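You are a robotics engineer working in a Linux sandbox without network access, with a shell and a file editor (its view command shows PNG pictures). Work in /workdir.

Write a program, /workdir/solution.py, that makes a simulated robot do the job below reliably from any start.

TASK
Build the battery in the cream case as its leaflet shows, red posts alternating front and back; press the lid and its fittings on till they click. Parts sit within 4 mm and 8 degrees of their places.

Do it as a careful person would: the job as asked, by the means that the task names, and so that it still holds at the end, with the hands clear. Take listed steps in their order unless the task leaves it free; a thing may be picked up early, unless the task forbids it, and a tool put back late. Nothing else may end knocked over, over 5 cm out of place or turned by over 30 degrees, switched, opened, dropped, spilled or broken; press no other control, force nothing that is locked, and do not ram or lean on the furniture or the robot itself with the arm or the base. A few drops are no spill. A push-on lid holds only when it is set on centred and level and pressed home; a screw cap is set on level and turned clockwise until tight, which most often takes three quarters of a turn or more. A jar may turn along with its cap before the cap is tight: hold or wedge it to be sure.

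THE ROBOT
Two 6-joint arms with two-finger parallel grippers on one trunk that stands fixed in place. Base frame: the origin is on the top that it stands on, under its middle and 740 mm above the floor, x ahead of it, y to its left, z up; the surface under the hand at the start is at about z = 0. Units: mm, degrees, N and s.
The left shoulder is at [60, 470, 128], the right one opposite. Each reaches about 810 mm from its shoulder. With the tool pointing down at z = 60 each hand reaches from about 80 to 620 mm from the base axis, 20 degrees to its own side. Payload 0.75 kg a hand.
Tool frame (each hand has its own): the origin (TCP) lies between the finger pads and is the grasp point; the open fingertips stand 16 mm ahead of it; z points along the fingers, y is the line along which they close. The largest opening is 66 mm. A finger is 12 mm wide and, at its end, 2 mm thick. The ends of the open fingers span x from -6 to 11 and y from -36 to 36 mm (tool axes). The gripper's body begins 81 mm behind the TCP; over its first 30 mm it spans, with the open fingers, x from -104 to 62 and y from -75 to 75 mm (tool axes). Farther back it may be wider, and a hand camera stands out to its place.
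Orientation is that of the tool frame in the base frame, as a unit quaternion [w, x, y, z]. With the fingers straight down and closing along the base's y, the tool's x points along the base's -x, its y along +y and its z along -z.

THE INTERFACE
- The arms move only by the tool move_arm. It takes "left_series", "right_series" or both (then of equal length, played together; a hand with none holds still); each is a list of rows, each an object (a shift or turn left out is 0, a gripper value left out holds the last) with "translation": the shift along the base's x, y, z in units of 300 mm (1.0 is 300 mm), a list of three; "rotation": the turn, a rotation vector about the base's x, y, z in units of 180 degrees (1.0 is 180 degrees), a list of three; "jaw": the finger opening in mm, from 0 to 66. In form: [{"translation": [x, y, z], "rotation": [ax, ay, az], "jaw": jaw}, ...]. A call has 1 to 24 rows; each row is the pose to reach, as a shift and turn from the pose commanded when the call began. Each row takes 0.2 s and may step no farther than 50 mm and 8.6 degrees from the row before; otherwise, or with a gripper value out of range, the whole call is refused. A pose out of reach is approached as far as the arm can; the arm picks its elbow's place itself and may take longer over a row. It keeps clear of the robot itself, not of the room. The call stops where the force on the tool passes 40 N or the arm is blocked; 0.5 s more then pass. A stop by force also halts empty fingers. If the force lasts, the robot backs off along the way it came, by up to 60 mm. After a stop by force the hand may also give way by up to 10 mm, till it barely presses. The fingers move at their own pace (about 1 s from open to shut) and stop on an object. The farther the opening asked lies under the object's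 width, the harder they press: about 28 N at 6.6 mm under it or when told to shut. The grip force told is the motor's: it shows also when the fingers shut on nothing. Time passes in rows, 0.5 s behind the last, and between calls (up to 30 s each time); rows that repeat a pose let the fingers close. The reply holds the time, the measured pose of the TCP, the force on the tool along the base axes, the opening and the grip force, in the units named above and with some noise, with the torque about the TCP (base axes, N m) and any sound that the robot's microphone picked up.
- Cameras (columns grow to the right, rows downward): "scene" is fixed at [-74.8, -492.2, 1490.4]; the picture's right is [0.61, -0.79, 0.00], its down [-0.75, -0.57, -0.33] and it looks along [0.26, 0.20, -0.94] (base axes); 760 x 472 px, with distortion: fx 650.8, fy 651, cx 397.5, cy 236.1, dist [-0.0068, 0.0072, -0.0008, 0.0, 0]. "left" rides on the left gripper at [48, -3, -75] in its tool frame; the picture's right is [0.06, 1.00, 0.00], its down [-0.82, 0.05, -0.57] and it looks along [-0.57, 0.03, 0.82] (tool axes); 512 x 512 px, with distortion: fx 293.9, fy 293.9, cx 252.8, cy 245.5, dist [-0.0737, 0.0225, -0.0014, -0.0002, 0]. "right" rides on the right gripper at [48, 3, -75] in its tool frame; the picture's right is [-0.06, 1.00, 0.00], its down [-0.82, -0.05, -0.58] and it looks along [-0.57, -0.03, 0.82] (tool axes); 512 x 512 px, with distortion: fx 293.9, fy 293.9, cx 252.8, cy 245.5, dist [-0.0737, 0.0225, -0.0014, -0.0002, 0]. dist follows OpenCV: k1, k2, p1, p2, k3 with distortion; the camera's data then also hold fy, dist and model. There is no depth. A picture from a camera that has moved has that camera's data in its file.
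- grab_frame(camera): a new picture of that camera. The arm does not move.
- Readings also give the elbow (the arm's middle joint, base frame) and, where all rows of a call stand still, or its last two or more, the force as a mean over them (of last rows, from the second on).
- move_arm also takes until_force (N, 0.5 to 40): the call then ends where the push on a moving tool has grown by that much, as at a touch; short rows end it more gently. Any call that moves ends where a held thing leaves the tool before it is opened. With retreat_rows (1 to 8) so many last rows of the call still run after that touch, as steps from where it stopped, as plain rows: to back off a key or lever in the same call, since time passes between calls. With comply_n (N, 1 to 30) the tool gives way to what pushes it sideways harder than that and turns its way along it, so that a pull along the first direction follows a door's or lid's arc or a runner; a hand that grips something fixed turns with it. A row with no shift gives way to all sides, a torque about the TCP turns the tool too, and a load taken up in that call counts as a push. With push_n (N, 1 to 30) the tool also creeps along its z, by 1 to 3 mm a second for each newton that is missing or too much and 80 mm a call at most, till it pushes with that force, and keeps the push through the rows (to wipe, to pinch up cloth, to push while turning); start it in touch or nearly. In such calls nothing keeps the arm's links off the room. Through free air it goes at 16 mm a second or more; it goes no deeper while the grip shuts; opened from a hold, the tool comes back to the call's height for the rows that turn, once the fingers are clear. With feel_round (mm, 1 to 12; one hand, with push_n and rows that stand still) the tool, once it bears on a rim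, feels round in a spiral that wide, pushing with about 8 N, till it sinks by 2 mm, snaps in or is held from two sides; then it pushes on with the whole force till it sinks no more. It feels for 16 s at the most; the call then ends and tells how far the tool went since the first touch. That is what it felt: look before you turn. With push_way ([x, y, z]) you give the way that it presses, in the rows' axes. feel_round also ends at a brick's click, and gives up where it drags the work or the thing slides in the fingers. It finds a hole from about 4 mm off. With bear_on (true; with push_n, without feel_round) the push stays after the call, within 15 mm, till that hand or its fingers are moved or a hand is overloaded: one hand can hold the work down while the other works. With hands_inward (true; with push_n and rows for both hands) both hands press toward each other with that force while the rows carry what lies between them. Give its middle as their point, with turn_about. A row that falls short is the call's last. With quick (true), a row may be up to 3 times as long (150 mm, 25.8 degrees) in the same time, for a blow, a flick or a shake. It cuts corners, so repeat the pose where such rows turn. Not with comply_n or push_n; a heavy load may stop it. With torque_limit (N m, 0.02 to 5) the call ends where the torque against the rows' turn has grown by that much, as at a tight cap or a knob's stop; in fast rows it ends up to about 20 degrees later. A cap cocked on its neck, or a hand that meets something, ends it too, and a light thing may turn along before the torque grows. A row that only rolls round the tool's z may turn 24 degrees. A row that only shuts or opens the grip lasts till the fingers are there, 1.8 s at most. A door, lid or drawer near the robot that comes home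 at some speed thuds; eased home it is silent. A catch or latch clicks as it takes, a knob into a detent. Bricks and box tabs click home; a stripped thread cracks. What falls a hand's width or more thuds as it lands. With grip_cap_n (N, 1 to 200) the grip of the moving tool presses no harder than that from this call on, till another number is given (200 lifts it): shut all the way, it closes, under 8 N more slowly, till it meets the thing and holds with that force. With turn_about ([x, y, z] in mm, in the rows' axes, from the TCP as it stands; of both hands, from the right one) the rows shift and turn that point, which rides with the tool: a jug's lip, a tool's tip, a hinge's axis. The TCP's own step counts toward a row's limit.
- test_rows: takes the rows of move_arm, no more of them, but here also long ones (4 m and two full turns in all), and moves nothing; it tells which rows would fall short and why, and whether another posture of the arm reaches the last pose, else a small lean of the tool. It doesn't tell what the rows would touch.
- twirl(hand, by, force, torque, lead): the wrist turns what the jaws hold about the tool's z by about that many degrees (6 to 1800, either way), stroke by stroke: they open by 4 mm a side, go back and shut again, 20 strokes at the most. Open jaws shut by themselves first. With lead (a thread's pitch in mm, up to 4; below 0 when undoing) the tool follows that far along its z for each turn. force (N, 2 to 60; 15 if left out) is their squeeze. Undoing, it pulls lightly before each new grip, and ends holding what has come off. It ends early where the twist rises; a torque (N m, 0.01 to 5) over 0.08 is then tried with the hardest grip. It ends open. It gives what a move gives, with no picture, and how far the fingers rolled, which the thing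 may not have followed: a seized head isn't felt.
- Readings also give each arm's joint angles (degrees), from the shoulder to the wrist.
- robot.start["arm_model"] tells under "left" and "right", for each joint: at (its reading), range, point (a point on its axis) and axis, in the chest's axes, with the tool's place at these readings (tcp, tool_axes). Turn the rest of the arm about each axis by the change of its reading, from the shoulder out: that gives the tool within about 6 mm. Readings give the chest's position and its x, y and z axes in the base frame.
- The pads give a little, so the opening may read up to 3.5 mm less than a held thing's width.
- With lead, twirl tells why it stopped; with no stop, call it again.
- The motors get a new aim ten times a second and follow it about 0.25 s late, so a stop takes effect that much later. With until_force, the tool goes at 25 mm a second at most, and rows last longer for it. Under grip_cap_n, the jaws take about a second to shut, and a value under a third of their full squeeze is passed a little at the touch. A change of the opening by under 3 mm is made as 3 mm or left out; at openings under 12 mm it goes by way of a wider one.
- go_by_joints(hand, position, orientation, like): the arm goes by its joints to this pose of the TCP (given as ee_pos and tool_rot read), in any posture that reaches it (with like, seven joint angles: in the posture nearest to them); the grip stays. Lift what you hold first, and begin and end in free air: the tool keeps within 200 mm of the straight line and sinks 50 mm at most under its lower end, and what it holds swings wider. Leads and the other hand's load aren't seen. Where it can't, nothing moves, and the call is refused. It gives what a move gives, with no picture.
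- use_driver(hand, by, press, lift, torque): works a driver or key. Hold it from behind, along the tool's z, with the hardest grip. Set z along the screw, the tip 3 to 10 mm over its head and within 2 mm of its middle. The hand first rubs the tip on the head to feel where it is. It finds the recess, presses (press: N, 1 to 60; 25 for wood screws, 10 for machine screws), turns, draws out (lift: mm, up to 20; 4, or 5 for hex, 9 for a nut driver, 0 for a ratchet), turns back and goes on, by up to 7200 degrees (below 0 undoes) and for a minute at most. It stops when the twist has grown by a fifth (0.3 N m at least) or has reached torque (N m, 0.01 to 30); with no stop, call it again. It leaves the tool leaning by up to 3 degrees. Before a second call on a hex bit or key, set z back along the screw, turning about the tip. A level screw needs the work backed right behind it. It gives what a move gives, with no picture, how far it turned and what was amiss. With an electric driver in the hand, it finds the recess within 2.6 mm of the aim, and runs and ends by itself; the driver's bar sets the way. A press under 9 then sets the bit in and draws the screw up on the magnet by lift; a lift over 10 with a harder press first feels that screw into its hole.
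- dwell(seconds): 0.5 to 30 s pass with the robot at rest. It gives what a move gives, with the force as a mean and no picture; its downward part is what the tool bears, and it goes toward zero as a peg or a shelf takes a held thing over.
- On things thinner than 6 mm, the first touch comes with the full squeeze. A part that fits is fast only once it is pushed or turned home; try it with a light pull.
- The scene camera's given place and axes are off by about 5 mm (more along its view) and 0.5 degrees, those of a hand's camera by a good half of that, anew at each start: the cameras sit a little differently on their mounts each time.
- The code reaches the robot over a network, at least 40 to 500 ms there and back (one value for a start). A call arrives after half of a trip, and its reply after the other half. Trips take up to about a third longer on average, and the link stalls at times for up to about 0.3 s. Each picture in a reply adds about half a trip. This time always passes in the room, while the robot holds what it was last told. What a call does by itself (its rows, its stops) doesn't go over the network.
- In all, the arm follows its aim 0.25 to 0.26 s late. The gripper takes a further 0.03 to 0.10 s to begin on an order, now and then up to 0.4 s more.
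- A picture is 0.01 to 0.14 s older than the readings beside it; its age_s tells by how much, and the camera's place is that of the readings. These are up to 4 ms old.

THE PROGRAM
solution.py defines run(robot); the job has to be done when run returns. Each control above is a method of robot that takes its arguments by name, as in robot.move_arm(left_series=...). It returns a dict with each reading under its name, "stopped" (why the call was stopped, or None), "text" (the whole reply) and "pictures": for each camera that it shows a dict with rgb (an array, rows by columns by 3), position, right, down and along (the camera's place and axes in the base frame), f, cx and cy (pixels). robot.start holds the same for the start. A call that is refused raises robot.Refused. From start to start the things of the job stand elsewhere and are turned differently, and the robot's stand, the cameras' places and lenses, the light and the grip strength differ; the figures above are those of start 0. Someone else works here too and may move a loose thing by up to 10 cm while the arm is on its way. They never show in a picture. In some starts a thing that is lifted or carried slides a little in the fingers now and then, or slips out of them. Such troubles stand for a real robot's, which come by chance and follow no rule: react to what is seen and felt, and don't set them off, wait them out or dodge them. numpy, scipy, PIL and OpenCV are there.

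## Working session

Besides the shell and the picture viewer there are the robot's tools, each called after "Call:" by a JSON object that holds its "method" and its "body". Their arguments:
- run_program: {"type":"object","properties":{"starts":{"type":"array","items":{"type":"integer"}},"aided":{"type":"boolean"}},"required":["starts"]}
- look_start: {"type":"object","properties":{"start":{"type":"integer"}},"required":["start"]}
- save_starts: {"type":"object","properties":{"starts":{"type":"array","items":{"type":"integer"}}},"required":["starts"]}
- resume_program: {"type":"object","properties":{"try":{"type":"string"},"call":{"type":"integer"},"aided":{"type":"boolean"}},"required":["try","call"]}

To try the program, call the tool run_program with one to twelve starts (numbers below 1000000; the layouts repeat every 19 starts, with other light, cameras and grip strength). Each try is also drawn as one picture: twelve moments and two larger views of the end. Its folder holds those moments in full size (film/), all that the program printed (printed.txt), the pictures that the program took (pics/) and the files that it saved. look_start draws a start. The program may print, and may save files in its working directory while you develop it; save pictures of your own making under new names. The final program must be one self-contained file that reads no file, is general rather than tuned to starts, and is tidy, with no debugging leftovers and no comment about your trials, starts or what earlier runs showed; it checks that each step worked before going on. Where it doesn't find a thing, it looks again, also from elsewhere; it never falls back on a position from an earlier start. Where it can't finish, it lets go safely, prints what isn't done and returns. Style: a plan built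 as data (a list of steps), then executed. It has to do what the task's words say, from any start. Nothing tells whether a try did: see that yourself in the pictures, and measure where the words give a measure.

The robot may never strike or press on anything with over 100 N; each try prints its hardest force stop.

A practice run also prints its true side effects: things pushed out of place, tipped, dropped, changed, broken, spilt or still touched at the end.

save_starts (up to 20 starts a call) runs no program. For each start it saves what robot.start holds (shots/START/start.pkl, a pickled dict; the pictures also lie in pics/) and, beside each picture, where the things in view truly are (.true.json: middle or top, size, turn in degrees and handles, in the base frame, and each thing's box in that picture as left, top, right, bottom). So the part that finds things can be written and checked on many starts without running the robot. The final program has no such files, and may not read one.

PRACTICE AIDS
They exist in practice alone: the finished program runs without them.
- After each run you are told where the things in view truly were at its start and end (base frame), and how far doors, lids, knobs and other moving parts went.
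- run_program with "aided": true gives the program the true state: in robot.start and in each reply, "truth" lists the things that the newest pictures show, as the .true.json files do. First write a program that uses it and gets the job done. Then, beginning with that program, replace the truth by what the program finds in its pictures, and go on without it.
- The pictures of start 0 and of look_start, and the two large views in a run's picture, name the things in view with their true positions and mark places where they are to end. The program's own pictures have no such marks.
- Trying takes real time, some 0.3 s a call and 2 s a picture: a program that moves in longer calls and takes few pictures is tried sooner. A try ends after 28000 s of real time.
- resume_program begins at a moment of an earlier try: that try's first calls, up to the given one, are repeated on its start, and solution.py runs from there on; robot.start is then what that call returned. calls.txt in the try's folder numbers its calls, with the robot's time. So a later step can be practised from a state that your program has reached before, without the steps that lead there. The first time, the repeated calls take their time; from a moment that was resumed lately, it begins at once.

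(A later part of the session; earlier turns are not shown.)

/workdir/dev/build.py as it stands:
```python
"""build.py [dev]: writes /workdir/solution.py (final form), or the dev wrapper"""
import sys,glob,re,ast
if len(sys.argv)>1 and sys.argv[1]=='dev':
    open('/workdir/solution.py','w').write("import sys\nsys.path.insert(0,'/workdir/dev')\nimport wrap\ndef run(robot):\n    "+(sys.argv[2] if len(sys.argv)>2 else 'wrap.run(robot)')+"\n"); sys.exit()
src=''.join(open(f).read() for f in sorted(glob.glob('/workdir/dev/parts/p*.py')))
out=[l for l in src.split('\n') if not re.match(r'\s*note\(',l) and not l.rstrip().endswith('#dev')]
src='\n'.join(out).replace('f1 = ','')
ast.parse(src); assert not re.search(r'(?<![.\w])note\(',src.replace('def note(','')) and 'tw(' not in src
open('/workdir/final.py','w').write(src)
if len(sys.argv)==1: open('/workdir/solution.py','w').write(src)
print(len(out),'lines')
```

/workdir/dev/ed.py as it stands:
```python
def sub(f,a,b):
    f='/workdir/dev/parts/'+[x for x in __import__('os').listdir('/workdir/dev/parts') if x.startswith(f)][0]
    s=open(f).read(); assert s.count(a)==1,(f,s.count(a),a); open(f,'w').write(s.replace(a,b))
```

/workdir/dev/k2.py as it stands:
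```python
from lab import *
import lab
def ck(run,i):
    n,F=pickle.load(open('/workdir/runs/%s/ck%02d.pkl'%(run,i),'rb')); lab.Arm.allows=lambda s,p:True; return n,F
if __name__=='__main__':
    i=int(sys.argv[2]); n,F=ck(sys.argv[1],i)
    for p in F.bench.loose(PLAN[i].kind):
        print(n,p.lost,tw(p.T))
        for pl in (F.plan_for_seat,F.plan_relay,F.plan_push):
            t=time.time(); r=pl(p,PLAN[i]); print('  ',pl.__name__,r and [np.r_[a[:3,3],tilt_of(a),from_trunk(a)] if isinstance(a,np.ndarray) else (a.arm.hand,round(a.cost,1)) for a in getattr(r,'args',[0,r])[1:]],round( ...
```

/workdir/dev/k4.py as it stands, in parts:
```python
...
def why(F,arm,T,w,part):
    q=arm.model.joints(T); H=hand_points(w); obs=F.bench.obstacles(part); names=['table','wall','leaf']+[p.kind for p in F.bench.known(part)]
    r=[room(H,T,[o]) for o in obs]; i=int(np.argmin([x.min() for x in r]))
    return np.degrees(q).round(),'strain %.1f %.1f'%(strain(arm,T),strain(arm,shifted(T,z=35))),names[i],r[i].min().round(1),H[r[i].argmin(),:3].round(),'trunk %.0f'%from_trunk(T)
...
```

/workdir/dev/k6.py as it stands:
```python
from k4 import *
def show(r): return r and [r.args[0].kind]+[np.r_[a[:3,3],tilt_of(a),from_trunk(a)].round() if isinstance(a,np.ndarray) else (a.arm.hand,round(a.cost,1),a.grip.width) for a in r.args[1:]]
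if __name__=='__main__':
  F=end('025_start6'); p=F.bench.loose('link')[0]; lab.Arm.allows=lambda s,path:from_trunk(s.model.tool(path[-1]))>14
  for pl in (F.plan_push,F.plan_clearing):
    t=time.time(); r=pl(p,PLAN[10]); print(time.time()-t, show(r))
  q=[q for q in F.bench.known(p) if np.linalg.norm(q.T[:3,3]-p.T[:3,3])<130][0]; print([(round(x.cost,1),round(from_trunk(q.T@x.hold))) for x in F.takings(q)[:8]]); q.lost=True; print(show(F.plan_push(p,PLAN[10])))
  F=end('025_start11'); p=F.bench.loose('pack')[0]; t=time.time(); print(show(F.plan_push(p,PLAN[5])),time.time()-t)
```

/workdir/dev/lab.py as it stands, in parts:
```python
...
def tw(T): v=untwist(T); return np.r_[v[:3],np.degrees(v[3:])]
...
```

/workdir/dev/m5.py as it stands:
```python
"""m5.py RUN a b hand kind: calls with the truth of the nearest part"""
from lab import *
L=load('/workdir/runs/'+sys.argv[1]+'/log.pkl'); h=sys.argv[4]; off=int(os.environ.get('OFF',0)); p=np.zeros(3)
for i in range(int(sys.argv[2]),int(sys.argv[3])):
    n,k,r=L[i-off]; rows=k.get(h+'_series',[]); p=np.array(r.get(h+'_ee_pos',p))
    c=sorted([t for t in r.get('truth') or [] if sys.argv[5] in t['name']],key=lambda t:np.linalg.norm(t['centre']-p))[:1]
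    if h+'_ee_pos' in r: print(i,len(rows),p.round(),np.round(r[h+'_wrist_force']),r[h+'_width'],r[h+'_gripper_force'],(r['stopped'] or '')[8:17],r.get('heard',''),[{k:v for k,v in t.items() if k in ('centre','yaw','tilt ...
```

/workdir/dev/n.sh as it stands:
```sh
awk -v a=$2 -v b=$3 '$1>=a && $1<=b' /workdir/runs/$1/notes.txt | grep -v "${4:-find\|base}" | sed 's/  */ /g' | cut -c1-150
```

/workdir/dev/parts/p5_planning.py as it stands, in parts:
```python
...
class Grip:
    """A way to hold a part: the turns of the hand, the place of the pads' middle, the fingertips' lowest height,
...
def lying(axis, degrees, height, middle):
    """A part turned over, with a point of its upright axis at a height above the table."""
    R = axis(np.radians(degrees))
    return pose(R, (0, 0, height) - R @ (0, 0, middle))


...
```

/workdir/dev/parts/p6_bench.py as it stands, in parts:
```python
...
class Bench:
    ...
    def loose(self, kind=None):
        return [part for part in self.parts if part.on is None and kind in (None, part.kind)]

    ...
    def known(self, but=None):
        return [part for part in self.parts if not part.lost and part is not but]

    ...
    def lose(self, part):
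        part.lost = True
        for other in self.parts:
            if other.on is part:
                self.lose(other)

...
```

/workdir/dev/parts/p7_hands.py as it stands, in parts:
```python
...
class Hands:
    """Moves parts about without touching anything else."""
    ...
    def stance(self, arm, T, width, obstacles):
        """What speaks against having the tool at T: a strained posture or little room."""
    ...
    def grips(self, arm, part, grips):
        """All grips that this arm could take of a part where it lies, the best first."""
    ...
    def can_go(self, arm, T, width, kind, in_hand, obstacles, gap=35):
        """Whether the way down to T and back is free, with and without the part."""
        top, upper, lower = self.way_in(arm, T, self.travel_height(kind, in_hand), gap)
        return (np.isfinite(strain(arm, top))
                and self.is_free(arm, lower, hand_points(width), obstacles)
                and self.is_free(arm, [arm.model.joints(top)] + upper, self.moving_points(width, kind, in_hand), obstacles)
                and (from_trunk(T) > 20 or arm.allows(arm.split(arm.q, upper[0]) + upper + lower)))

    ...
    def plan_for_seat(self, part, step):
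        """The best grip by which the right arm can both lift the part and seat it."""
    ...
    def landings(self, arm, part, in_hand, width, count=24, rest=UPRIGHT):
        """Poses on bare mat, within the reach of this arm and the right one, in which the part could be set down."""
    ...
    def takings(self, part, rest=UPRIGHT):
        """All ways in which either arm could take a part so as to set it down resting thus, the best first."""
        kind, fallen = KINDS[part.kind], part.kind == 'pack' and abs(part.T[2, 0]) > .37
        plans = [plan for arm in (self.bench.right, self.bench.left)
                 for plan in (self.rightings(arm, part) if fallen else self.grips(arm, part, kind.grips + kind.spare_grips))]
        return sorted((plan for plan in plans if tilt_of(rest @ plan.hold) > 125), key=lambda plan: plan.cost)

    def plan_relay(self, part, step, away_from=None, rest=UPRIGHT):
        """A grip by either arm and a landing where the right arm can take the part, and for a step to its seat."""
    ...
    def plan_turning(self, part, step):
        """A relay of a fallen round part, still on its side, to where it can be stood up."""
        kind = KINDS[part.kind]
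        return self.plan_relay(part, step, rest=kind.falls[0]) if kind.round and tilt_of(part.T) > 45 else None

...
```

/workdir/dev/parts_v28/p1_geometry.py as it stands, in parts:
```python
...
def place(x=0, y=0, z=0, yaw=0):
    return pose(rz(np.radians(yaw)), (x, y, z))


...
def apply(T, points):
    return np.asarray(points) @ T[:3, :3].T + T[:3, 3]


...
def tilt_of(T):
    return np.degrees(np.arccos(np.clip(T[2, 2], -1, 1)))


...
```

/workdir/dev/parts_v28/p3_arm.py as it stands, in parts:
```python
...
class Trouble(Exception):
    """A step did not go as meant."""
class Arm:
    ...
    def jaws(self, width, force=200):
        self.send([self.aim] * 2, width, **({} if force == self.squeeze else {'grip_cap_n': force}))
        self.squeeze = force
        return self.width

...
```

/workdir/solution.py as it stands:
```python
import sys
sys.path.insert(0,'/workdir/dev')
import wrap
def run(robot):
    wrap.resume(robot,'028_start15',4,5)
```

```bash
cd /workdir/dev; cat > r5.py <<'EOF'
from k2 import *
from k6 import show
from k4 import why
for run in ('028_start1','028_start10','028_start15'):
  for i in (11,12):
    n,F=ck(run,i)
    for p in F.bench.loose('pillar'):
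        if p.T is not None and tilt_of(p.T)>30:
            P=F.takings(p); print(run,i,p.lost,p.T[:3,3].round(),p.T[:3,2].round(2),len(P),[(a.arm.hand,round(a.cost,1),round(tilt_of(a.hold)),round(tilt_of(p.T@a.hold))) for a in P[:5]])
            k=KINDS['pillar']
            for hold,c in k.spare_grips[1].holds:
                if tilt_of(hold)>125: print('   ',round(tilt_of(hold)),*why(F,F.bench.right,p.T@hold,30,p))
            t=time.time(); print(show(F.plan_relay(p,PLAN[i])),show(F.plan_turning(p,PLAN[i])),len(F.takings(p,k.falls[0])),time.time()-t)
EOF
python3 r5.py; for r in 10 15; do ./n.sh 028_start$r 0 9999 'base\|see\|sunk\|find\|confirm\|held\|anchor\|inspect\|lowered\|press\|sighting' | grep -i -A3 'pillar' | cut -c1-120 | head -32; done
```

```text
028_start1 12 False [  56. -183.    8.] [ 0.71 -0.7  -0.01] 0 []
    140 [ 49.  74. 126.  76. 128. 155.] strain inf inf table -56.6 [ -18.  -75. -100.] trunk 45
    130 [ 56.  79. 121.  76. 139. 150.] strain inf inf table -55.3 [ -95.   25. -140.] trunk 51
    130 [ 57.  80. 120.  77. 140. -30.] strain inf inf table -56.3 [ 42.   9. -95.] trunk 52
    140 [ 50.  75. 125.  77. 128. -25.] strain inf inf table -55.4 [ 18. -40. -90.] trunk 46
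None None 0 2.0669803619384766
028_start10 12 False [ 403. -372.    8.] [ 0.85 -0.52 -0.  ] 0 []
    140 [  -1.   86.   51.   89.  156. -123.] strain inf inf table -56.9 [ -18.   75. -100.] trunk 261
    130 [   1.   87.   55.  101.  159. -115.] strain inf inf table -54.6 [ -95.   25. -140.] trunk 260
    130 [  1.  88.  55.  99. 159.  63.] strain inf inf table -56.7 [ 42.   9. -95.] trunk 258
    140 [ -0.  86.  51.  87. 156.  55.] strain inf inf table -55.1 [  25.   30. -105.] trunk 261
None None 0 1.2140250205993652
028_start15 12 False [  57. -258.    7.] [-0.34 -0.94  0.01] 0 []
    140 [156. -11. 176. -81.  50. -17.] strain inf inf table -30.8 [ -18.   30. -197.] trunk -34
    130 [137. -26. 173. -70.  38. -50.] strain inf 2.8 table -30.8 [ -40.   30. -197.] trunk -21
    130 [134. -27. 173. -70.  37. 127.] strain inf 2.7 table -21.6 [  25.  -30. -178.] trunk -19
    140 [153. -14. 176. -80.  50. 159.] strain inf inf table -30.7 [  25.  -30. -197.] trunk -31
None None 12 171.97871375083923
 667 827 STEP 11 pillar on cell 1 cpu 80
 667 827 direct [ 154.1 -198.81 -0.47 -0.08 -0.13 -0. ] 0.1 180
 679 839 DROP pillar 116
 682 844 TROUBLE pillar on cell 1 the pillar slipped out of the fingers
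 700 858 direct [ 399.68 -389.82 -0.21 -0.29 -0.08 0. ] 0.0 180
 712 884 DROP pillar 110
 715 889 TROUBLE pillar on cell 1 the pillar slipped out of the fingers
 729 899 relay pillar [217.7 -70.34 7.35 -98.07 44.18 98.85] left 15 130 [ 152. 24. 0. -0. -0. -150.]
 733 931 TROUBLE pillar on cell 1 the pillar is not where it was
 748 947 TROUBLE pillar on cell 1 no pillar can be gripped where it lies
 828 1040 TROUBLE pillar on cell 1 no pillar can be gripped where it lies
 828 1040 TROUBLE GAVE UP pillar on cell 1 no pillar can be gripped where it lies
 828 1040 STEP 12 pillar on cell 6 cpu 315
 828 1040 TROUBLE pillar on cell 6 no pillar can be gripped where it lies
 908 1133 relay pillar [ 402.86 -372.38 7.89 109.7 -30.58 109.71] right 15 130 [ 376. -280. 0. -0. -0. -90.]
 910 1165 travel 2.437190124174762 of reach, approached as far as the arm can: row 20 (row 20: joint 5 at its end (1 is 
 910 1165 TROUBLE pillar on cell 6 no free way for the right arm
 911 1166 relay pillar [ 402.86 -372.38 7.89 109.7 -30.58 109.71] right 15 130 [ 392. -392. 0. 0. 0. 120.]
 914 1196 TROUBLE pillar on cell 6 the pillar is not where it was
 931 1212 TROUBLE pillar on cell 6 no pillar can be gripped where it lies
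 931 1212 TROUBLE GAVE UP pillar on cell 6 no pillar can be gripped where it lies
 931 1212 STEP 13 lid cpu 436
 931 1212 direct [ 438. -102.49 -0.89 0.09 0. -92.56] 0.4 170
 944 1253 DROP lid 85
 845 1399 STEP 11 pillar on cell 1 cpu 269
 845 1399 direct [ 60.83 -314.22 0.05 -0.35 -0.14 -0. ] 0.5 170
 857 1417 DROP pillar 55
 860 1423 TROUBLE pillar on cell 1 the pillar slipped out of the fingers
 875 1440 direct [ 319.02 -102.61 0. -0.11 -0.14 0. ] 0.2 180
 888 1469 DROP pillar 78
 891 1475 TROUBLE pillar on cell 1 the pillar slipped out of the fingers
 909 1496 direct [ 318.36 -103.37 -0.29 -0.1 0.02 0. ] 0.3 180
 943 1552 STEP 12 pillar on cell 6 cpu 286
 943 1552 push pillar [ 57.05 -257.8 7.24 83.13 57.99 -84.36] [ 38.23 -306.8 19. ] [ 60.65 -245.79 19. ] 180.0
 957 1605 TROUBLE pillar on cell 6 the pillar is not where it was
 969 1618 TROUBLE pillar on cell 6 no pillar can be gripped where it lies
1056 1752 TROUBLE pillar on cell 6 no pillar can be gripped where it lies
1056 1752 TROUBLE GAVE UP pillar on cell 6 no pillar can be gripped where it lies
1056 1752 STEP 13 lid cpu 708
1056 1752 direct [ 463.76 -264.74 0.22 0.17 -0.01 -88.49] 0.1 180
1068 1798 DROP lid 129
```

```bash
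cd /workdir/dev; for r in 10 15; do ./n.sh 028_start$r 930 9999 'base\|see\|sunk\|find\|confirm\|held\|anchor\|inspect\|lowered\|press\|sighting\|slipped' | sed -n '/STEP 14/,/STEP 17/p' | cut -c1-110 | head -30; done
```

```text
1001 1309 STEP 14 charge eye cpu 440
1001 1309 direct [ 473.33 -451.04 -0.11 0.12 -0.21 0. ] 0.0 180
1011 1320 DROP eye 55
1022 1335 direct [ 508.2 -518.97 -0.16 -0.02 -0.01 0. ] 0.1 180
1070 1386 TROUBLE charge eye the eye does not sit home
1070 1386 direct [ 242.63 -130.27 118.1 0.42 -0.24 59.79] 0.0 180
1125 1439 TROUBLE charge eye the eye does not sit home
1125 1439 direct [ 244.62 -128.59 118.62 0.16 0.24 29.89] 0.0 180
1178 1492 TROUBLE charge eye the eye does not sit home
1178 1492 direct [ 244.63 -129.4 118.35 0.06 0.15 -0.2 ] 0.1 180
1231 1544 TROUBLE charge eye the eye does not sit home
1231 1544 direct [ 245.28 -128.1 118.09 0.19 0.26 -30.17] 0.0 180
1281 1594 TROUBLE charge eye the eye does not sit home
1281 1594 direct [ 244.84 -129.95 118.49 -0.04 0.22 -60.14] 0.1 180
1340 1655 TROUBLE charge eye the eye does not sit home
1340 1655 TROUBLE GAVE UP charge eye the eye does not sit home
1340 1655 STEP 15 vent strip at the + end cpu 461
1340 1655 direct [ 222.94 -410.29 -0.89 0.56 -0.12 49.75] 0.3 180
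1352 1665 DROP strip 111
1379 1687 direct [ 428.86 -296.13 -0.9 -0.52 1.21 85.57] 0.1 180
1389 1699 DROP strip 70
1411 1719 direct [ 246.14 -400.59 -0.76 -0.03 -0.12 61.02] 0.3 180
1450 1770 STEP 16 vent strip at the - end cpu 469
1450 1770 direct [ 291.94 -284.31 -0.55 0.03 -0.02 91.57] 0.3 180
1535 1860 TROUBLE vent strip at the - end the strip does not sit home
1535 1860 direct [ 280.01 -158.56 117.08 0.32 0.28 89.97] 0.4 170
1617 1939 TROUBLE vent strip at the - end the strip does not sit home
1617 1939 direct [ 283.43 -156.85 118.01 0.15 0.36 90.27] 0.3 170
1701 2020 TROUBLE vent strip at the - end the strip does not sit home
1701 2020 direct [ 279.67 -156.52 117.52 -0.2 -0.04 89.98] 0.5 180
1136 1886 STEP 14 charge eye cpu 713
1136 1886 direct [ 339.53 -386.18 -0. 0.18 -0.04 -0. ] 0.4 170
1146 1899 DROP eye 90
1171 1928 direct [ 317.67 -411.08 0.09 0.04 -0.02 -0. ] 0.2 180
1201 1973 STEP 15 vent strip at the + end cpu 719
1201 1973 direct [ 468.53 -604.67 -0.82 0.14 -0.19 61.6 ] 0.3 180
1215 1993 DROP strip 73
1227 2010 direct [ 440.9 -591.98 -0.03 0.35 0.2 59.01] 0.4 170
1331 2161 TROUBLE vent strip at the + end the strip does not sit home
1331 2161 direct [ 299.77 -205.03 120.52 0.23 0.3 89.39] 0.1 180
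1354 2191 direct [ 296.91 -205.52 124.36 0.39 -0.13 89.56] 0.3 170
1376 2217 direct [ 296.21 -205.96 124.26 0.33 0.36 89.06] 0.3 170
1510 2404 TROUBLE vent strip at the + end the strip does not sit home
1510 2404 direct [ 296.73 -203.55 118.98 -0.28 -0.59 -89.94] 0.5 180
1532 2429 direct [ 298.35 -205.54 126.17 0.62 -0.29 -89.99] 0.6 170
1645 2610 TROUBLE vent strip at the + end the strip does not go in
1645 2610 TROUBLE GAVE UP vent strip at the + end the strip does not go in
1654 2625 STEP 16 vent strip at the - end cpu 767
1654 2625 relay strip [ 380.13 -212.8 -1.77 1.13 2.16 73.99] right 18 150 [ 408. -520. 0. -0. -0. -150.]
1670 2651 DROP strip 100
1689 2675 direct [ 382.49 -178.17 -0.4 -0.09 0.04 58.79] 1.3 160
1722 2727 STEP 17 red cap cpu 778
```

```bash
cd /workdir/dev; ./n.sh 028_start10 960 1072 'find\|anchor\|sighting' | cut -c1-130; python3 m5.py 028_start10 1030 1072 right eye | cut -c1-170
```

```text
 961 1269 direct [ 451.51 -104.62 -0.49 0.17 -0.22 -81.33] 0.8 170
 965 1277 confirm lid 0.81 323 [-0.06 -0.06 0.46 -0. 0.02 -0.04]
 967 1279 confirm lid 0.8 574 [-0.08 -0.1 -0.06 -0.01 -0.01 0.01]
 971 1282 confirm lid 0.75 202 [-0.1 0.19 0.17 -0.03 -0.12 -0.01]
 974 1286 held 0.31 -> 0.79 [-0.81 0.1 -0.25 0.2 -0.23 -0.05]
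 976 1287 base 0.90 64 [ 0.26 0.12 -0.21 0. -0.01 -0.03]
 979 1290 base 0.00 0 [0. 0. 0. 0. 0. 0.]
 979 1290 see 0.76 [-0.3 -0.38 34.04 -0.11 0.23 0.33]
 981 1293 base 0.00 0 [0. 0. 0. 0. 0. 0.]
 981 1293 see 0.75 [-0.59 -0.07 31.41 2.3 3.61 0.24]
 983 1296 base 0.00 0 [0. 0. 0. 0. 0. 0.]
 983 1296 see 0.76 [-0.75 0.71 31.64 2.31 3.75 -0.02]
 984 1296 base 0.00 0 [0. 0. 0. 0. 0. 0.]
 984 1296 see 0.75 [-0.75 0.71 31.64 2.31 3.75 -0.02]
 986 1298 base 0.00 0 [0. 0. 0. 0. 0. 0.]
 986 1298 see 0.76 [-2.32 -0.87 5.94 0.55 1.11 -0.01]
 988 1298 base 0.00 0 [0. 0. 0. 0. 0. 0.]
 988 1298 see 0.77 [-0.97 -0.56 5.38 0.38 0.92 -0.06]
 990 1300 base 0.00 0 [0. 0. 0. 0. 0. 0.]
 990 1300 see 0.77 [-0.62 0.14 5.47 0.38 0.93 -0.21]
 991 1301 sunk -0.2 [-3.4, -5.3, 9.7]
 992 1302 sunk 3.1 [-5.3, -6.9, 10.3]
 994 1302 held 0.61 -> 0.78 [ 0.04 0.16 -0.23 0.6 -0.25 0.07]
 994 1302 lowered 0.78 [-0.59 0.22 1.92 -0.29 0.07 0.06] [4.8, 7.0, 3.7] None
 995 1304 press 12 [-1.9, -3.8, 9.9] [-0.73 -0.25 0.7 0.05 0.15 -0.13] 0
 996 1305 press 19 [3.0, 2.9, 22.3] [-0.11 -0.28 1.06 0.05 -0.25 0.09] 1
1001 1309 base 0.80 314 [-0.21 0.05 0.09 -0. 0.04 0.09]
1001 1309 inspect 0.80 314 [-0.06 0. 0.09 -0. 0.18 0. ]
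1001 1309 STEP 14 charge eye cpu 440
1001 1309 direct [ 473.33 -451.04 -0.11 0.12 -0.21 0. ] 0.0 180
1004 1314 confirm eye 0.6 46 [-0.08 -0.03 0.01 -0.02 0.03 0. ]
1006 1315 confirm eye 0.55 99 [ 0.12 0.37 -0.03 -0.01 0.03 0. ]
1010 1318 confirm eye 0.52 53 [-0.01 -0.3 0.15 -0.01 0.03 -0. ]
1011 1320 DROP eye 55
1014 1324 TROUBLE charge eye the eye slipped out of the fingers
1022 1335 direct [ 508.2 -518.97 -0.16 -0.02 -0.01 0. ] 0.1 180
1025 1340 confirm eye 0.58 45 [ 0.88 -3.04 -0.07 0. -0. -0. ]
1027 1341 confirm eye 0.44 99 [ 0.13 -0.18 -0.16 0.02 -0. -0. ]
1033 1346 confirm eye 0.34 53 [-0.06 -0.64 -0.19 -0.03 -0.03 -0. ]
1036 1350 held 0.06 -> 0.60 [-1.52 0.16 -0.08 0.42 -0.17 0. ]
1038 1354 base 0.80 173 [ 0.1 0.01 0.15 -0.04 -0.04 0.04]
1040 1356 held 0.45 -> 0.63 [-1.11 0.03 2.94 -0. -0.01 -0. ]
1040 1356 base 0.78 133 [-0.4 -0.01 -0.02 -0.04 -0.04 0.01]
1040 1356 see 0.63 [ 0.72 0.93 5.24 -0.12 -0.21 0.01]
1042 1359 base 0.77 132 [ 0.27 -0.32 -0.01 -0.03 -0.04 0.01]
1042 1359 see 0.60 [ 0.25 -0.12 4.96 -0.16 -0.11 0.05]
1043 1360 sunk 4.7 [-0.2, -0.1, 4.0]
1045 1361 lowered 0.71 [ 0.55 0.06 3.13 -0.09 -0.5 0.15] [3.9, 7.1, 6.9] None
1046 1362 press 12 [-0.1, -1.0, 12.9] [-0.53 0.19 0.16 0.16 -0.08 0.03] 1
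1047 1363 press 19 [-0.1, -1.3, 19.7] [ 0. 0. 0.1 -0. -0. -0. ] 1
1048 1364 press 25 [0.5, 1.3, 27.3] [ 0. 0. 0.1 -0. -0. -0. ] 1
1049 1365 press 29 [4.2, 5.8, 28.1] [ 0.04 0.16 1.8 -0. -0. -0.02] 1
1050 1366 press 32 [1.5, 4.5, 26.3] [ 0.42 -0.08 2.28 -0.19 0.13 0.09] 1
1051 1367 press 35 [4.9, 9.5, 35.8] [ 0.43 -0.1 2.77 -0.39 0.25 -0.01] 1
1056 1372 base 0.80 290 [ 0.34 -0.13 -0.12 0.03 0.02 -0.01]
1056 1372 inspect 0.77 54 [-1.36 1.78 1.06 -0.01 -0.16 -0. ]
1061 1378 press 12 [1.0, 0.9, 15.4] [ 0.05 0.08 0.09 0.15 0.07 -0.01] 1
1062 1378 press 19 [-0.6, 1.5, 19.1] [-0. 0. 0.1 -0. -0. -0. ] 1
1063 1379 press 25 [1.1, 3.4, 26.5] [-0.09 0.06 0.02 -0.04 -0.11 0. ] 1
1064 1380 press 29 [-0.1, 0.4, 27.3] [-0. 0. 0.1 -0. -0. -0. ] 1
1065 1381 press 32 [-1.5, -2.5, 30.0] [-0. 0. 0.1 -0. -0. -0. ] 1
1066 1382 press 35 [-1.9, -2.6, 35.9] [-0.03 0.14 -0. 0. -0. -0. ] 1
1070 1386 base 0.78 283 [-0.11 -0.12 0.09 0.03 0.03 -0.01]
1070 1386 inspect 0.78 54 [-1.84 1.74 1.46 0.35 -0.44 -0. ]
1070 1386 TROUBLE charge eye the eye does not sit home
1070 1386 direct [ 242.63 -130.27 118.1 0.42 -0.24 59.79] 0.0 180
1030 1 [ 515. -515.   42.] [ 8. -1. -3.] 29.5 0.0   []
1031 2 [ 516. -513.   28.] [1. 0. 5.] 29.5 0.1   []
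1032 1 [ 516. -513.   24.] [1. 0. 3.] 29.5 0.1   []
1034 2 [ 515. -514.   23.] [-2.  0.  2.] 15.5 32.4   []
1035 8 [ 516. -514.  185.] [ 1.  0. -4.] 15.5 33.1   []
1037 16 [ 238. -119.  189.] [ 6. 10.  2.] 15.5 33.3   []
1039 3 [ 240. -120.  160.] [0. 1. 4.] 15.5 32.9   []
1041 12 [ 240. -121.  160.] [ 1.  0. -0.] 15.5 32.6   []
1043 2 [ 240. -120.  150.] [-0. -0.  4.] 15.5 33.0   []
1044 1 [ 240. -121.  150.] [4. 7. 7.] 15.5 33.0   []
1046 3 [ 240. -121.  150.] [-0. -1. 13.] 15.5 32.9   []
1047 2 [ 240. -121.  150.] [-0. -1. 20.] 15.5 33.0   []
1048 2 [ 240. -121.  150.] [ 0.  1. 27.] 15.5 33.3   []
1049 2 [ 240. -121.  148.] [ 4.  6. 28.] 15.5 32.6   []
1050 2 [ 240. -121.  146.] [ 2.  4. 26.] 15.5 33.0   []
1051 3 [ 241. -121.  143.] [ 5. 10. 36.] 15.5 33.1   []
1052 1 [ 241. -122.  143.] [ 1.  1. 14.] 15.5 33.2   []
1053 2 [ 238. -124.  143.] [-1. -1. 18.] 23.8 0.1   []
1054 4 [ 236. -124.  183.] [-0.  1. -5.] 24.5 0.1   []
1055 3 [ 261. -150.  271.] [ 1.  0. -3.] 65.9 0.1   []
1057 5 [ 238. -120.  185.] [0. 2. 3.] 0.0 23.5   []
1058 2 [ 239. -121.  168.] [-0.  1.  3.] 0.0 23.8   []
1059 1 [ 240. -121.  166.] [-1. -2.  0.] 0.0 23.6   []
1060 2 [ 239. -121.  162.] [3. 6. 9.] 0.0 23.8   []
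1061 3 [ 239. -121.  162.] [ 1.  1. 15.] 0.0 23.8   []
1062 2 [ 239. -121.  162.] [-1.  2. 19.] 0.0 23.9   []
1063 2 [ 239. -121.  162.] [ 1.  3. 26.] 0.0 23.4   []
1064 2 [ 239. -121.  162.] [-0.  0. 27.] 0.0 23.8   []
1065 2 [ 239. -121.  162.] [-2. -2. 30.] 0.0 23.6   []
1066 2 [ 239. -121.  162.] [-2. -3. 36.] 0.0 23.8   []
1067 1 [ 239. -121.  162.] [ 1.  0. 18.] 0.0 24.3   []
1068 3 [ 239. -121.  181.] [ 1.  1. -5.] 0.0 23.6   []
1069 5 [ 261. -150.  274.] [ 2.  3. -2.] 65.5 0.0   []
1071 6 [ 234. -122.  185.] [1. 0. 3.] 29.5 0.0   []
```

```bash
cd /workdir/dev; cat > e83.py <<'EOF'
from ed import sub
sub('p5',"twins=[lying(ry, 180, height, 0)])","twins=[lying(rx, 180, height, 0)])")
sub('p5',"METAL = ('lead', 'dark')\n","METAL = ('lead', 'dark')\nON_EDGE = lying(rx, 90, 8.5, 5)\n")
sub('p5',"[Grip((90, 270), (0, 0, 7), 2.5, 46, 11), Grip","[Grip((90, 270), (0, 0, 7), 1.5, 46, 11, 50), Grip")
sub('p5',"Grip((0, 180), (0, 0, 9), 2, 18, 8, 20, (-14, 14), (-14, 0, 14))]),","Grip((0, 180), (0, 0, 9), 2, 18, 8, 20, (-14, 14), (-14, 0, 14)), Grip((0, 180), (0, 0, 10), 5, 10, 13, 20, rest=ON_EDGE)],\n                 falls=[ON_EDGE], twins=[ON_EDGE]),")
sub('p7','''        """A relay of a fallen round part, still on its side, to where it can be stood up."""
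        kind = KINDS[part.kind]
        return self.plan_relay(part, step, rest=kind.falls[0]) if kind.round and tilt_of(part.T) > 45 else None
''','''        """A relay of a small fallen part, still on its side, to where it can be stood up."""
        falls = KINDS[part.kind].falls
        return self.plan_relay(part, step, rest=falls[0]) if len(falls) == 1 and tilt_of(part.T) > 45 else None
''')
sub('p7','''        for way in (side * np.r_[axis[:2], 0] / np.hypot(*axis[:2]) for axis in origin[:3, :3].T if abs(axis[2]) < .6 for side in (-1, 1)):
''','''        axes = origin[:3, 2 * (KINDS[part.kind].round and tilt_of(origin) > 45):3].T
        for way in (side * np.r_[axis[:2], 0] / np.hypot(*axis[:2]) for axis in axes if abs(axis[2]) < .6 for side in (-1, 1)):
''')
sub('p7','''        """A stroke of the shut fingers that slides a part out of a corner."""''','''        """A stroke of the shut fingers that slides a part out of a corner without setting it rolling."""''')
sub('p7','''            arm.jaws(grip.opening)
            raise Trouble('the fingers shut''','''            arm.jaws(grip.opening)
            self.bench.lose(part)
            raise Trouble('the fingers shut''')
EOF
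python3 e83.py; cat > r6.py <<'EOF'
from k2 import *
from k6 import show
k=KINDS['link']; print([round(tilt_of(h)) for h,c in k.spare_grips[0].holds], [apply(h,TIPS).round(1) for h,c in k.spare_grips[0].holds][::4])
n,F=ck('028_start10',9); p=F.bench.loose('link')[0]; T=p.T
for yaw in range(0,360,60):
    p.T=T@place(yaw=yaw)@ON_EDGE; t=time.time(); r=F.plan_for_seat(p,PLAN[9]) or F.plan_relay(p,PLAN[9]); print(yaw,show(r),r or show(F.plan_turning(p,PLAN[9])) if not r else '',round(time.time()-t))
n,F=ck('028_start10',12); p=[p for p in F.bench.loose('pillar')][0]
for yaw in range(0,360,60):
    p.T=place(403,-372,0,yaw)@KINDS['pillar'].falls[0]; t=time.time(); r=F.plan_relay(p,PLAN[12]); print(yaw,show(r),show(F.plan_turning(p,PLAN[12])) if not r else '',round(time.time()-t))
EOF
python3 r6.py
```

```text
[140, 140, 150, 150, 160, 160, 170, 170, 180, 180, 170, 170, 160, 160, 150, 150, 140, 140] [array([-0. , -1.5,  5.2]), array([-0. , -1.3,  3.5]), array([0. , 0. , 1.5]), array([0. , 1.3, 3.5]), array([0. , 1.5, 5.2])]
0 ['link', ('right', np.float64(5.1), 46), array([ 104., -152.,    0.,    0.,  102.])]  4
60 ['link', ('right', np.float64(7.0), 46), array([ 104., -152.,    0.,    0.,  102.])]  3
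120 None ['link', ('right', np.float64(0.1), 10), array([ -36., -134.,    8.,   90.,   18.])] 8
180 None ['link', ('right', np.float64(0.2), 10), array([ -36., -134.,    8.,   90.,   18.])] 9
240 ['link', ('right', np.float64(4.5), 46), array([ 104., -152.,    0.,    0.,  102.])]  4
300 None ['link', ('right', np.float64(0.1), 10), array([  92., -118.,    8.,   90.,   89.])] 8
0 None None 44
60 None None 1
120 None None 140
180 None None 1
240 ['pillar', ('right', np.float64(4.2), 15), array([ 376., -280.,    0.,    0.,  193.])]  23
300 ['pillar', ('right', np.float64(4.2), 15), array([ 376., -280.,    0.,    0.,  193.])]  24
```

```bash
cd /workdir/dev; cat > r7.py <<'EOF'
from k2 import *
from k6 import show
from k4 import why
n,F=ck('028_start10',12); p=[p for p in F.bench.loose('pillar')][0]; k=KINDS['pillar']
print([(q.kind,q.T[:3,3].round()) for q in F.bench.known(p) if np.linalg.norm(q.T[:2,3]-(403,-372))<130])
for yaw in (60,180,0):
    p.T=place(403,-372,0,yaw)@k.falls[0]; P=F.takings(p,k.falls[0]); print(yaw,len(P),len(F.takings(p)))
EOF
python3 r7.py
```

```text
[('eye', array([ 474., -451.,   -0.])), ('strip', array([ 429., -296.,   -2.])), ('black cap', array([ 381., -346.,    0.]))]
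60 0 0
180 0 0
0 3 0
```

```bash
cd /workdir/dev; cat > e84.py <<'EOF'
from ed import sub
sub('p5',"[Grip((90, 270), (0, 0, 7), 1.5, 46, 11, 50), Grip","[Grip((90, 270), (0, 0, 7), 2.5, 46, 11), Grip")
sub('p5',"(-14, 0, 14)), Grip((0, 180), (0, 0, 10), 5, 10, 13, 20, rest=ON_EDGE)],","(-14, 0, 14)), Grip((0, 180), (0, 0, 10), 5, 10, 13, 20, rest=ON_EDGE),\n                  Grip((90, 270), (0, 0, 8.5), 1.8, 46, 11, 50, rest=ON_EDGE)],")
sub('p7','''    def grips(self, arm, part, grips):
        """All grips that this arm could take of a part where it lies, the best first."""
        obstacles, plans = self.bench.obstacles(part), []
        for grip in grips:
            for hold, cost in grip.holds:
''','''    def grips(self, arm, part, grips, rest=UPRIGHT):
        """All grips that this arm could take of a part where it lies so as to set it down resting thus, the best first."""
        obstacles, plans = self.bench.obstacles(part), []
        for grip in grips:
            for hold, cost in (item for item in grip.holds if min(tilt_of(rest @ item[0]), tilt_of(part.T @ item[0])) > 125):
''')
sub('p7','''self.grips(arm, part, kind.grips + kind.spare_grips))]
        return sorted((plan for plan in plans if tilt_of(rest @ plan.hold) > 125), key=lambda plan: plan.cost)''','''self.grips(arm, part, kind.grips + kind.spare_grips, rest))]
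        return sorted(plans, key=lambda plan: plan.cost)''')
sub('p7','''"""All ways in which either arm could take a part so as to set it down resting thus, the best first."""''','''"""All ways in which either arm could take a part, the best first."""''')
sub('p7',"(kind.spare_grips[:1], self.plan_relay)","(kind.spare_grips, self.plan_relay)")
EOF
python3 e84.py; cat > r7.py <<'EOF'
from k2 import *
from k6 import show
n,F=ck('028_start10',12); p=[p for p in F.bench.loose('pillar')][0]; k=KINDS['pillar']
F.bench.loose('black cap')[0].lost=True
for yaw in range(0,360,60):
    p.T=place(403,-372,0,yaw)@KINDS['pillar'].falls[0]; t=time.time(); r=F.plan_relay(p,PLAN[12]); print(yaw,show(r),show(F.plan_turning(p,PLAN[12])) if not r else '',round(time.time()-t))
n,F=ck('028_start10',9); p=F.bench.loose('link')[0]; T=p.T
for yaw in range(0,360,60):
    p.T=T@place(yaw=yaw)@ON_EDGE; t=time.time(); r=F.plan_for_seat(p,PLAN[9]) or F.plan_relay(p,PLAN[9]); print(yaw,show(r),r or show(F.plan_turning(p,PLAN[9])) if not r else '',round(time.time()-t))
EOF
python3 r7.py
```

```text
Still running in the background as job /tmp/bash_jobs.1000/d18cc489713c (pid 4252).
```

```bash
cat /tmp/bash_jobs.1000/d18cc489713c/stdout; kill -- -$(cat /tmp/bash_jobs.1000/d18cc489713c/pid); cd /workdir/dev; cat > r7.py <<'EOF'
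from k2 import *
from k6 import show
from k4 import why
n,F=ck('028_start10',12); p=[p for p in F.bench.loose('pillar')][0]; k=KINDS['pillar']
F.bench.loose('black cap')[0].lost=True
for yaw in range(0,360,30):
    p.T=place(403,-372,0,yaw)@KINDS['pillar'].falls[0]; t=time.time(); P=F.takings(p); o=F.bench.obstacles(p)
    print(yaw,[(a.arm.hand,round(a.cost,1),round(tilt_of(a.hold)),round(tilt_of(p.T@a.hold)),F.can_go(a.arm,p.T@a.hold,a.grip.opening,'pillar',inv(a.hold),o)) for a in P],round(time.time()-t,1),flush=True)
    if P: t=time.time(); print('   ',[len(F.landings(a.arm,p,inv(a.hold),30)) for a in P[:3]],time.time()-t)
EOF
timeout 300 python3 r7.py | sed 's/np.float64//g;s/np.//g'
```

```text
0 [] 0.1
30 [] 0.1
60 [('right', (4.7), 130, 140, True_), ('right', (4.7), 130, 140, True_), ('right', (8.2), 140, 130, False_)] 0.1
    [89, 142, 159] 1.631255865097046
90 [] 0.0
120 [('right', (5.2), 130, 140, True_), ('right', (8.0), 140, 130, True_)] 0.1
    [87, 155] 1.0953235626220703
150 [('right', (4.2), 130, 140, True_), ('right', (4.3), 130, 140, True_), ('right', (6.6), 140, 130, True_)] 0.1
    [87, 140, 155] 1.5903315544128418
180 [] 0.0
210 [] 0.0
240 [('right', (4.2), 130, 140, True_), ('right', (6.8), 140, 130, True_)] 0.1
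    [89, 156] 1.2679011821746826
270 [('right', (4.2), 130, 140, True_), ('right', (4.3), 130, 140, True_), ('right', (6.6), 140, 130, True_)] 0.1
    [87, 135, 151] 1.717797040939331
300 [('right', (4.2), 130, 140, True_), ('right', (4.3), 130, 140, True_), ('right', (8.2), 140, 130, True_)] 0.1
    [87, 135, 151] 1.696199893951416
330 [('right', (4.2), 130, 140, True_), ('right', (4.3), 130, 140, True_), ('right', (6.7), 140, 130, False_)] 0.1
    [139, 89, 157] 1.6680727005004883
```

```bash
cd /workdir/dev; cat > r7.py <<'EOF'
from k2 import *
from k6 import show
n,F=ck('028_start10',12); p=[p for p in F.bench.loose('pillar')][0]; k=KINDS['pillar']
F.bench.loose('black cap')[0].lost=True
pr=lab.Hands.plan_relay; cg=lab.Hands.can_go; ps=lab.Hands.plan_for_seat; t0=time.time()
def pr2(s,part,*a,**kw):
    print('relay',part.T[:3,3].round(),part.T[:3,2].round(1),len(s.takings(part,kw.get('rest',UPRIGHT))),round(time.time()-t0),flush=True); return pr(s,part,*a,**kw)
def cg2(s,arm,T,*a):
    r=cg(s,arm,T,*a); print('  go',T[:3,3].round(),round(tilt_of(T)),r,round(time.time()-t0),flush=True); return r
lab.Hands.plan_relay=pr2; lab.Hands.can_go=cg2
p.T=place(403,-372,0,0)@KINDS['pillar'].falls[0]; print(show(F.plan_turning(p,PLAN[12])))
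EOF
timeout 100 python3 r7.py | head -40
```

```text
relay [ 383. -372.    7.] [1. 0. 0.] 6 0
  go [ 415. -372.   18.] 180 True 0
  go [ 420. -456.   18.] 180 True 2
relay [ 388. -456.    7.] [1. 0. 0.] 1 2
  go [ 428. -456.   16.] 140 False 2
  go [ 398. -418.   18.] 180 True 2
relay [ 425. -434.    7.] [-0.9  0.5  0. ] 3 2
  go [ 395. -416.   19.] 140 True 2
  go [ 360. -308.   36.] 130 True 22
  go [ 362. -295.   37.] 180 True 23
['pillar', ('right', np.float64(0.2), 15), array([ 425., -434.,    7.,   90.,  241.])]
```

```bash
cd /workdir/dev; cat > e85.py <<'EOF'
from ed import sub
sub('p7','''                found += [(self.stance(arm, T @ inv(in_hand), width, obstacles), T) for T in poses]
''','''                costs = [self.stance(arm, T @ inv(in_hand), width, obstacles) for T in poses]
                found += [(costs[i], poses[i]) for i in np.argsort(costs)[:1 if kind.round and rest is UPRIGHT else 12]]
''')
EOF
python3 e85.py; sed -i 's/place(403,-372,0,0)/place(403,-372,0,int(sys.argv[1]))/' r7.py; timeout 60 python3 r7.py 180 | head -24;  timeout 60 python3 r7.py 90 | tail -1; timeout 60 python3 r7.py 210 | tail -1
```

```text
relay [ 423. -372.    7.] [-1.  0.  0.] 8 0
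  go [ 397. -372.   18.] 180 True 0
  go [ 403. -421.   18.] 180 True 3
relay [ 425. -434.    7.] [-0.9  0.5  0. ] 3 3
  go [ 395. -416.   19.] 140 True 3
  go [ 360. -308.   36.] 130 True 12
  go [ 362. -295.   37.] 180 True 13
['pillar', ('right', np.float64(0.0), 15), array([ 425., -434.,    7.,   90.,  241.])]
['pillar', ('right', np.float64(0.1), 15), array([ 425., -434.,    7.,   90.,  241.])]
['pillar', ('right', np.float64(0.0), 15), array([ 425., -434.,    7.,   90.,  241.])]
```

```bash
cd /workdir/dev; cat > r8.py <<'EOF'
from k2 import *
from k6 import show
n,F=ck('028_start10',9); p=F.bench.loose('link')[0]; T=p.T
for yaw in range(0,360,60):
    p.T=T@place(yaw=yaw)@ON_EDGE; t=time.time(); r=F.plan_for_seat(p,PLAN[9]) or F.plan_relay(p,PLAN[9]); print(yaw,show(r),r or show(F.plan_turning(p,PLAN[9])) if not r else '',round(time.time()-t),flush=True)
n,F=ck('028_start10',12); p=[p for p in F.bench.loose('pillar')][0]; k=KINDS['pillar']
F.bench.loose('black cap')[0].lost=True
for yaw in range(60,360,60):
    p.T=place(403,-372,0,yaw)@KINDS['pillar'].falls[0]; t=time.time(); r=F.plan_relay(p,PLAN[12]); print(yaw,show(r),round(time.time()-t),flush=True)
EOF
timeout 200 python3 r8.py
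```

```text
(no output)
```

```bash
cd /workdir/dev; sed -i '1i import faulthandler; faulthandler.dump_traceback_later(25,exit=True)' r8.py; python3 r8.py 2>&1 | tail -20
```

```text
Timeout (0:00:25)!
Thread 0x00007f0e37ceb780 (most recent call first):
  File "/workdir/dev/parts/p1_geometry.py", line 167 in chain
  File "/workdir/dev/parts/p1_geometry.py", line 172 in tool
  File "/workdir/dev/parts/p5_planning.py", line 122 in strain
  File "/workdir/dev/parts/p7_hands.py", line 130 in stance
  File "/workdir/dev/parts/p7_hands.py", line 220 in landings
  File "/workdir/dev/parts/p7_hands.py", line 257 in plan_relay
  File "/workdir/dev/parts/p7_hands.py", line 270 in plan_turning
  File "/workdir/dev/r8.py", line 6 in <module>
```

```bash
cd /workdir/dev; cat > r9.py <<'EOF'
from k2 import *
from k4 import why
n,F=ck('028_start10',9); p=F.bench.loose('link')[0]; T=p.T; print(tw(T))
p.T=T@ON_EDGE
for h,c in KINDS['link'].spare_grips[-1].holds:
    if tilt_of(h)>125: print(round(tilt_of(h)),round(tilt_of(p.T@h)),*why(F,F.bench.right,p.T@h,59,p))
print(len(F.takings(p)),len(F.takings(p,ON_EDGE)))
EOF
python3 r9.py; grep -n "def tilt_of" -A3 parts/p1*; grep -n "'link'" -A4 parts/p5*
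```

```text
[ 244.25 -308.22   -0.26    0.25    0.06   17.63]
140 130 [  1.  10. 146.  61.  60.  21.] strain 0.0 0.0 table -19.5 [-112.   25.  -93.] trunk 47
130 140 [  7.   3. 146.  56.  53.  32.] strain 0.0 0.0 table 0.6 [-3. 32. 16.] trunk 47
130 140 [   8.    2.  146.   56.   53. -146.] strain 0.0 0.0 table 0.5 [  8. -32.  16.] trunk 47
140 130 [   1.    9.  146.   61.   60. -158.] strain 0.0 0.0 table 0.5 [  8. -32.  16.] trunk 47
3 21
80:def tilt_of(T):
81-    return np.degrees(np.arccos(np.clip(T[2, 2], -1, 1)))
82-
83-
63:    'link': Kind(link_shape(), METAL, (0, 180), [Grip((0, 180), (0, 0, 7), 2.5, 17, 13)],
64-                 [Grip((90, 270), (0, 0, 7), 2.5, 46, 11), Grip((0, 180), (0, 0, 7.5), 2.5, 17, 8, slides=(-14, 0, 14)),
65-                  Grip((0, 180), (0, 0, 9), 2, 18, 8, 20, (-14, 14), (-14, 0, 14)), Grip((0, 180), (0, 0, 10), 5, 10, 13, 20, rest=ON_EDGE),
66-                  Grip((90, 270), (0, 0, 8.5), 1.8, 46, 11, 50, rest=ON_EDGE)],
67-                 falls=[ON_EDGE], twins=[ON_EDGE]),
```

```bash
cd /workdir/dev; cat > e86.py <<'EOF'
from ed import sub
sub('p5',"Grip((90, 270), (0, 0, 8.5), 1.8, 46, 11, 50, rest=ON_EDGE)","Grip((90, 270), (0, -3.5, 8.5), 2.3, 46, 11, 50, rest=ON_EDGE)")
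EOF
python3 e86.py; sed -i 1d r8.py; timeout 300 python3 r8.py; python3 build.py dev
```

```text
0 ['link', ('right', np.float64(4.4), 46), array([ 104., -152.,    0.,    0.,  102.])]  2
60 ['link', ('right', np.float64(9.5), 46), array([ 104., -152.,    0.,    0.,  102.])]  3
120 None ['link', ('right', np.float64(0.1), 10), array([ -36., -134.,    8.,   90.,   18.])] 5
180 None ['link', ('right', np.float64(0.1), 46), array([ 332., -330.,    8.,   90.,  192.])] 6
240 ['link', ('right', np.float64(4.8), 46), array([ 104., -152.,    0.,    0.,  102.])]  3
300 None ['link', ('right', np.float64(0.1), 10), array([ 404., -506.,    8.,   90.,  154.])] 4
60 ['pillar', ('right', np.float64(4.7), 15), array([ 360., -296.,    0.,    0.,  171.])] 10
120 ['pillar', ('right', np.float64(5.2), 15), array([ 360., -296.,    0.,    0.,  171.])] 9
180 None 0
240 ['pillar', ('right', np.float64(4.2), 15), array([ 360., -296.,    0.,    0.,  171.])] 8
300 ['pillar', ('right', np.float64(4.2), 15), array([ 360., -296.,    0.,    0.,  171.])] 9
```

```bash
cd /workdir; df -h . | tail -1; du -sh runs
```

```text
/dev/vda        252G   11G   72G  13% /
8.7G	runs
```

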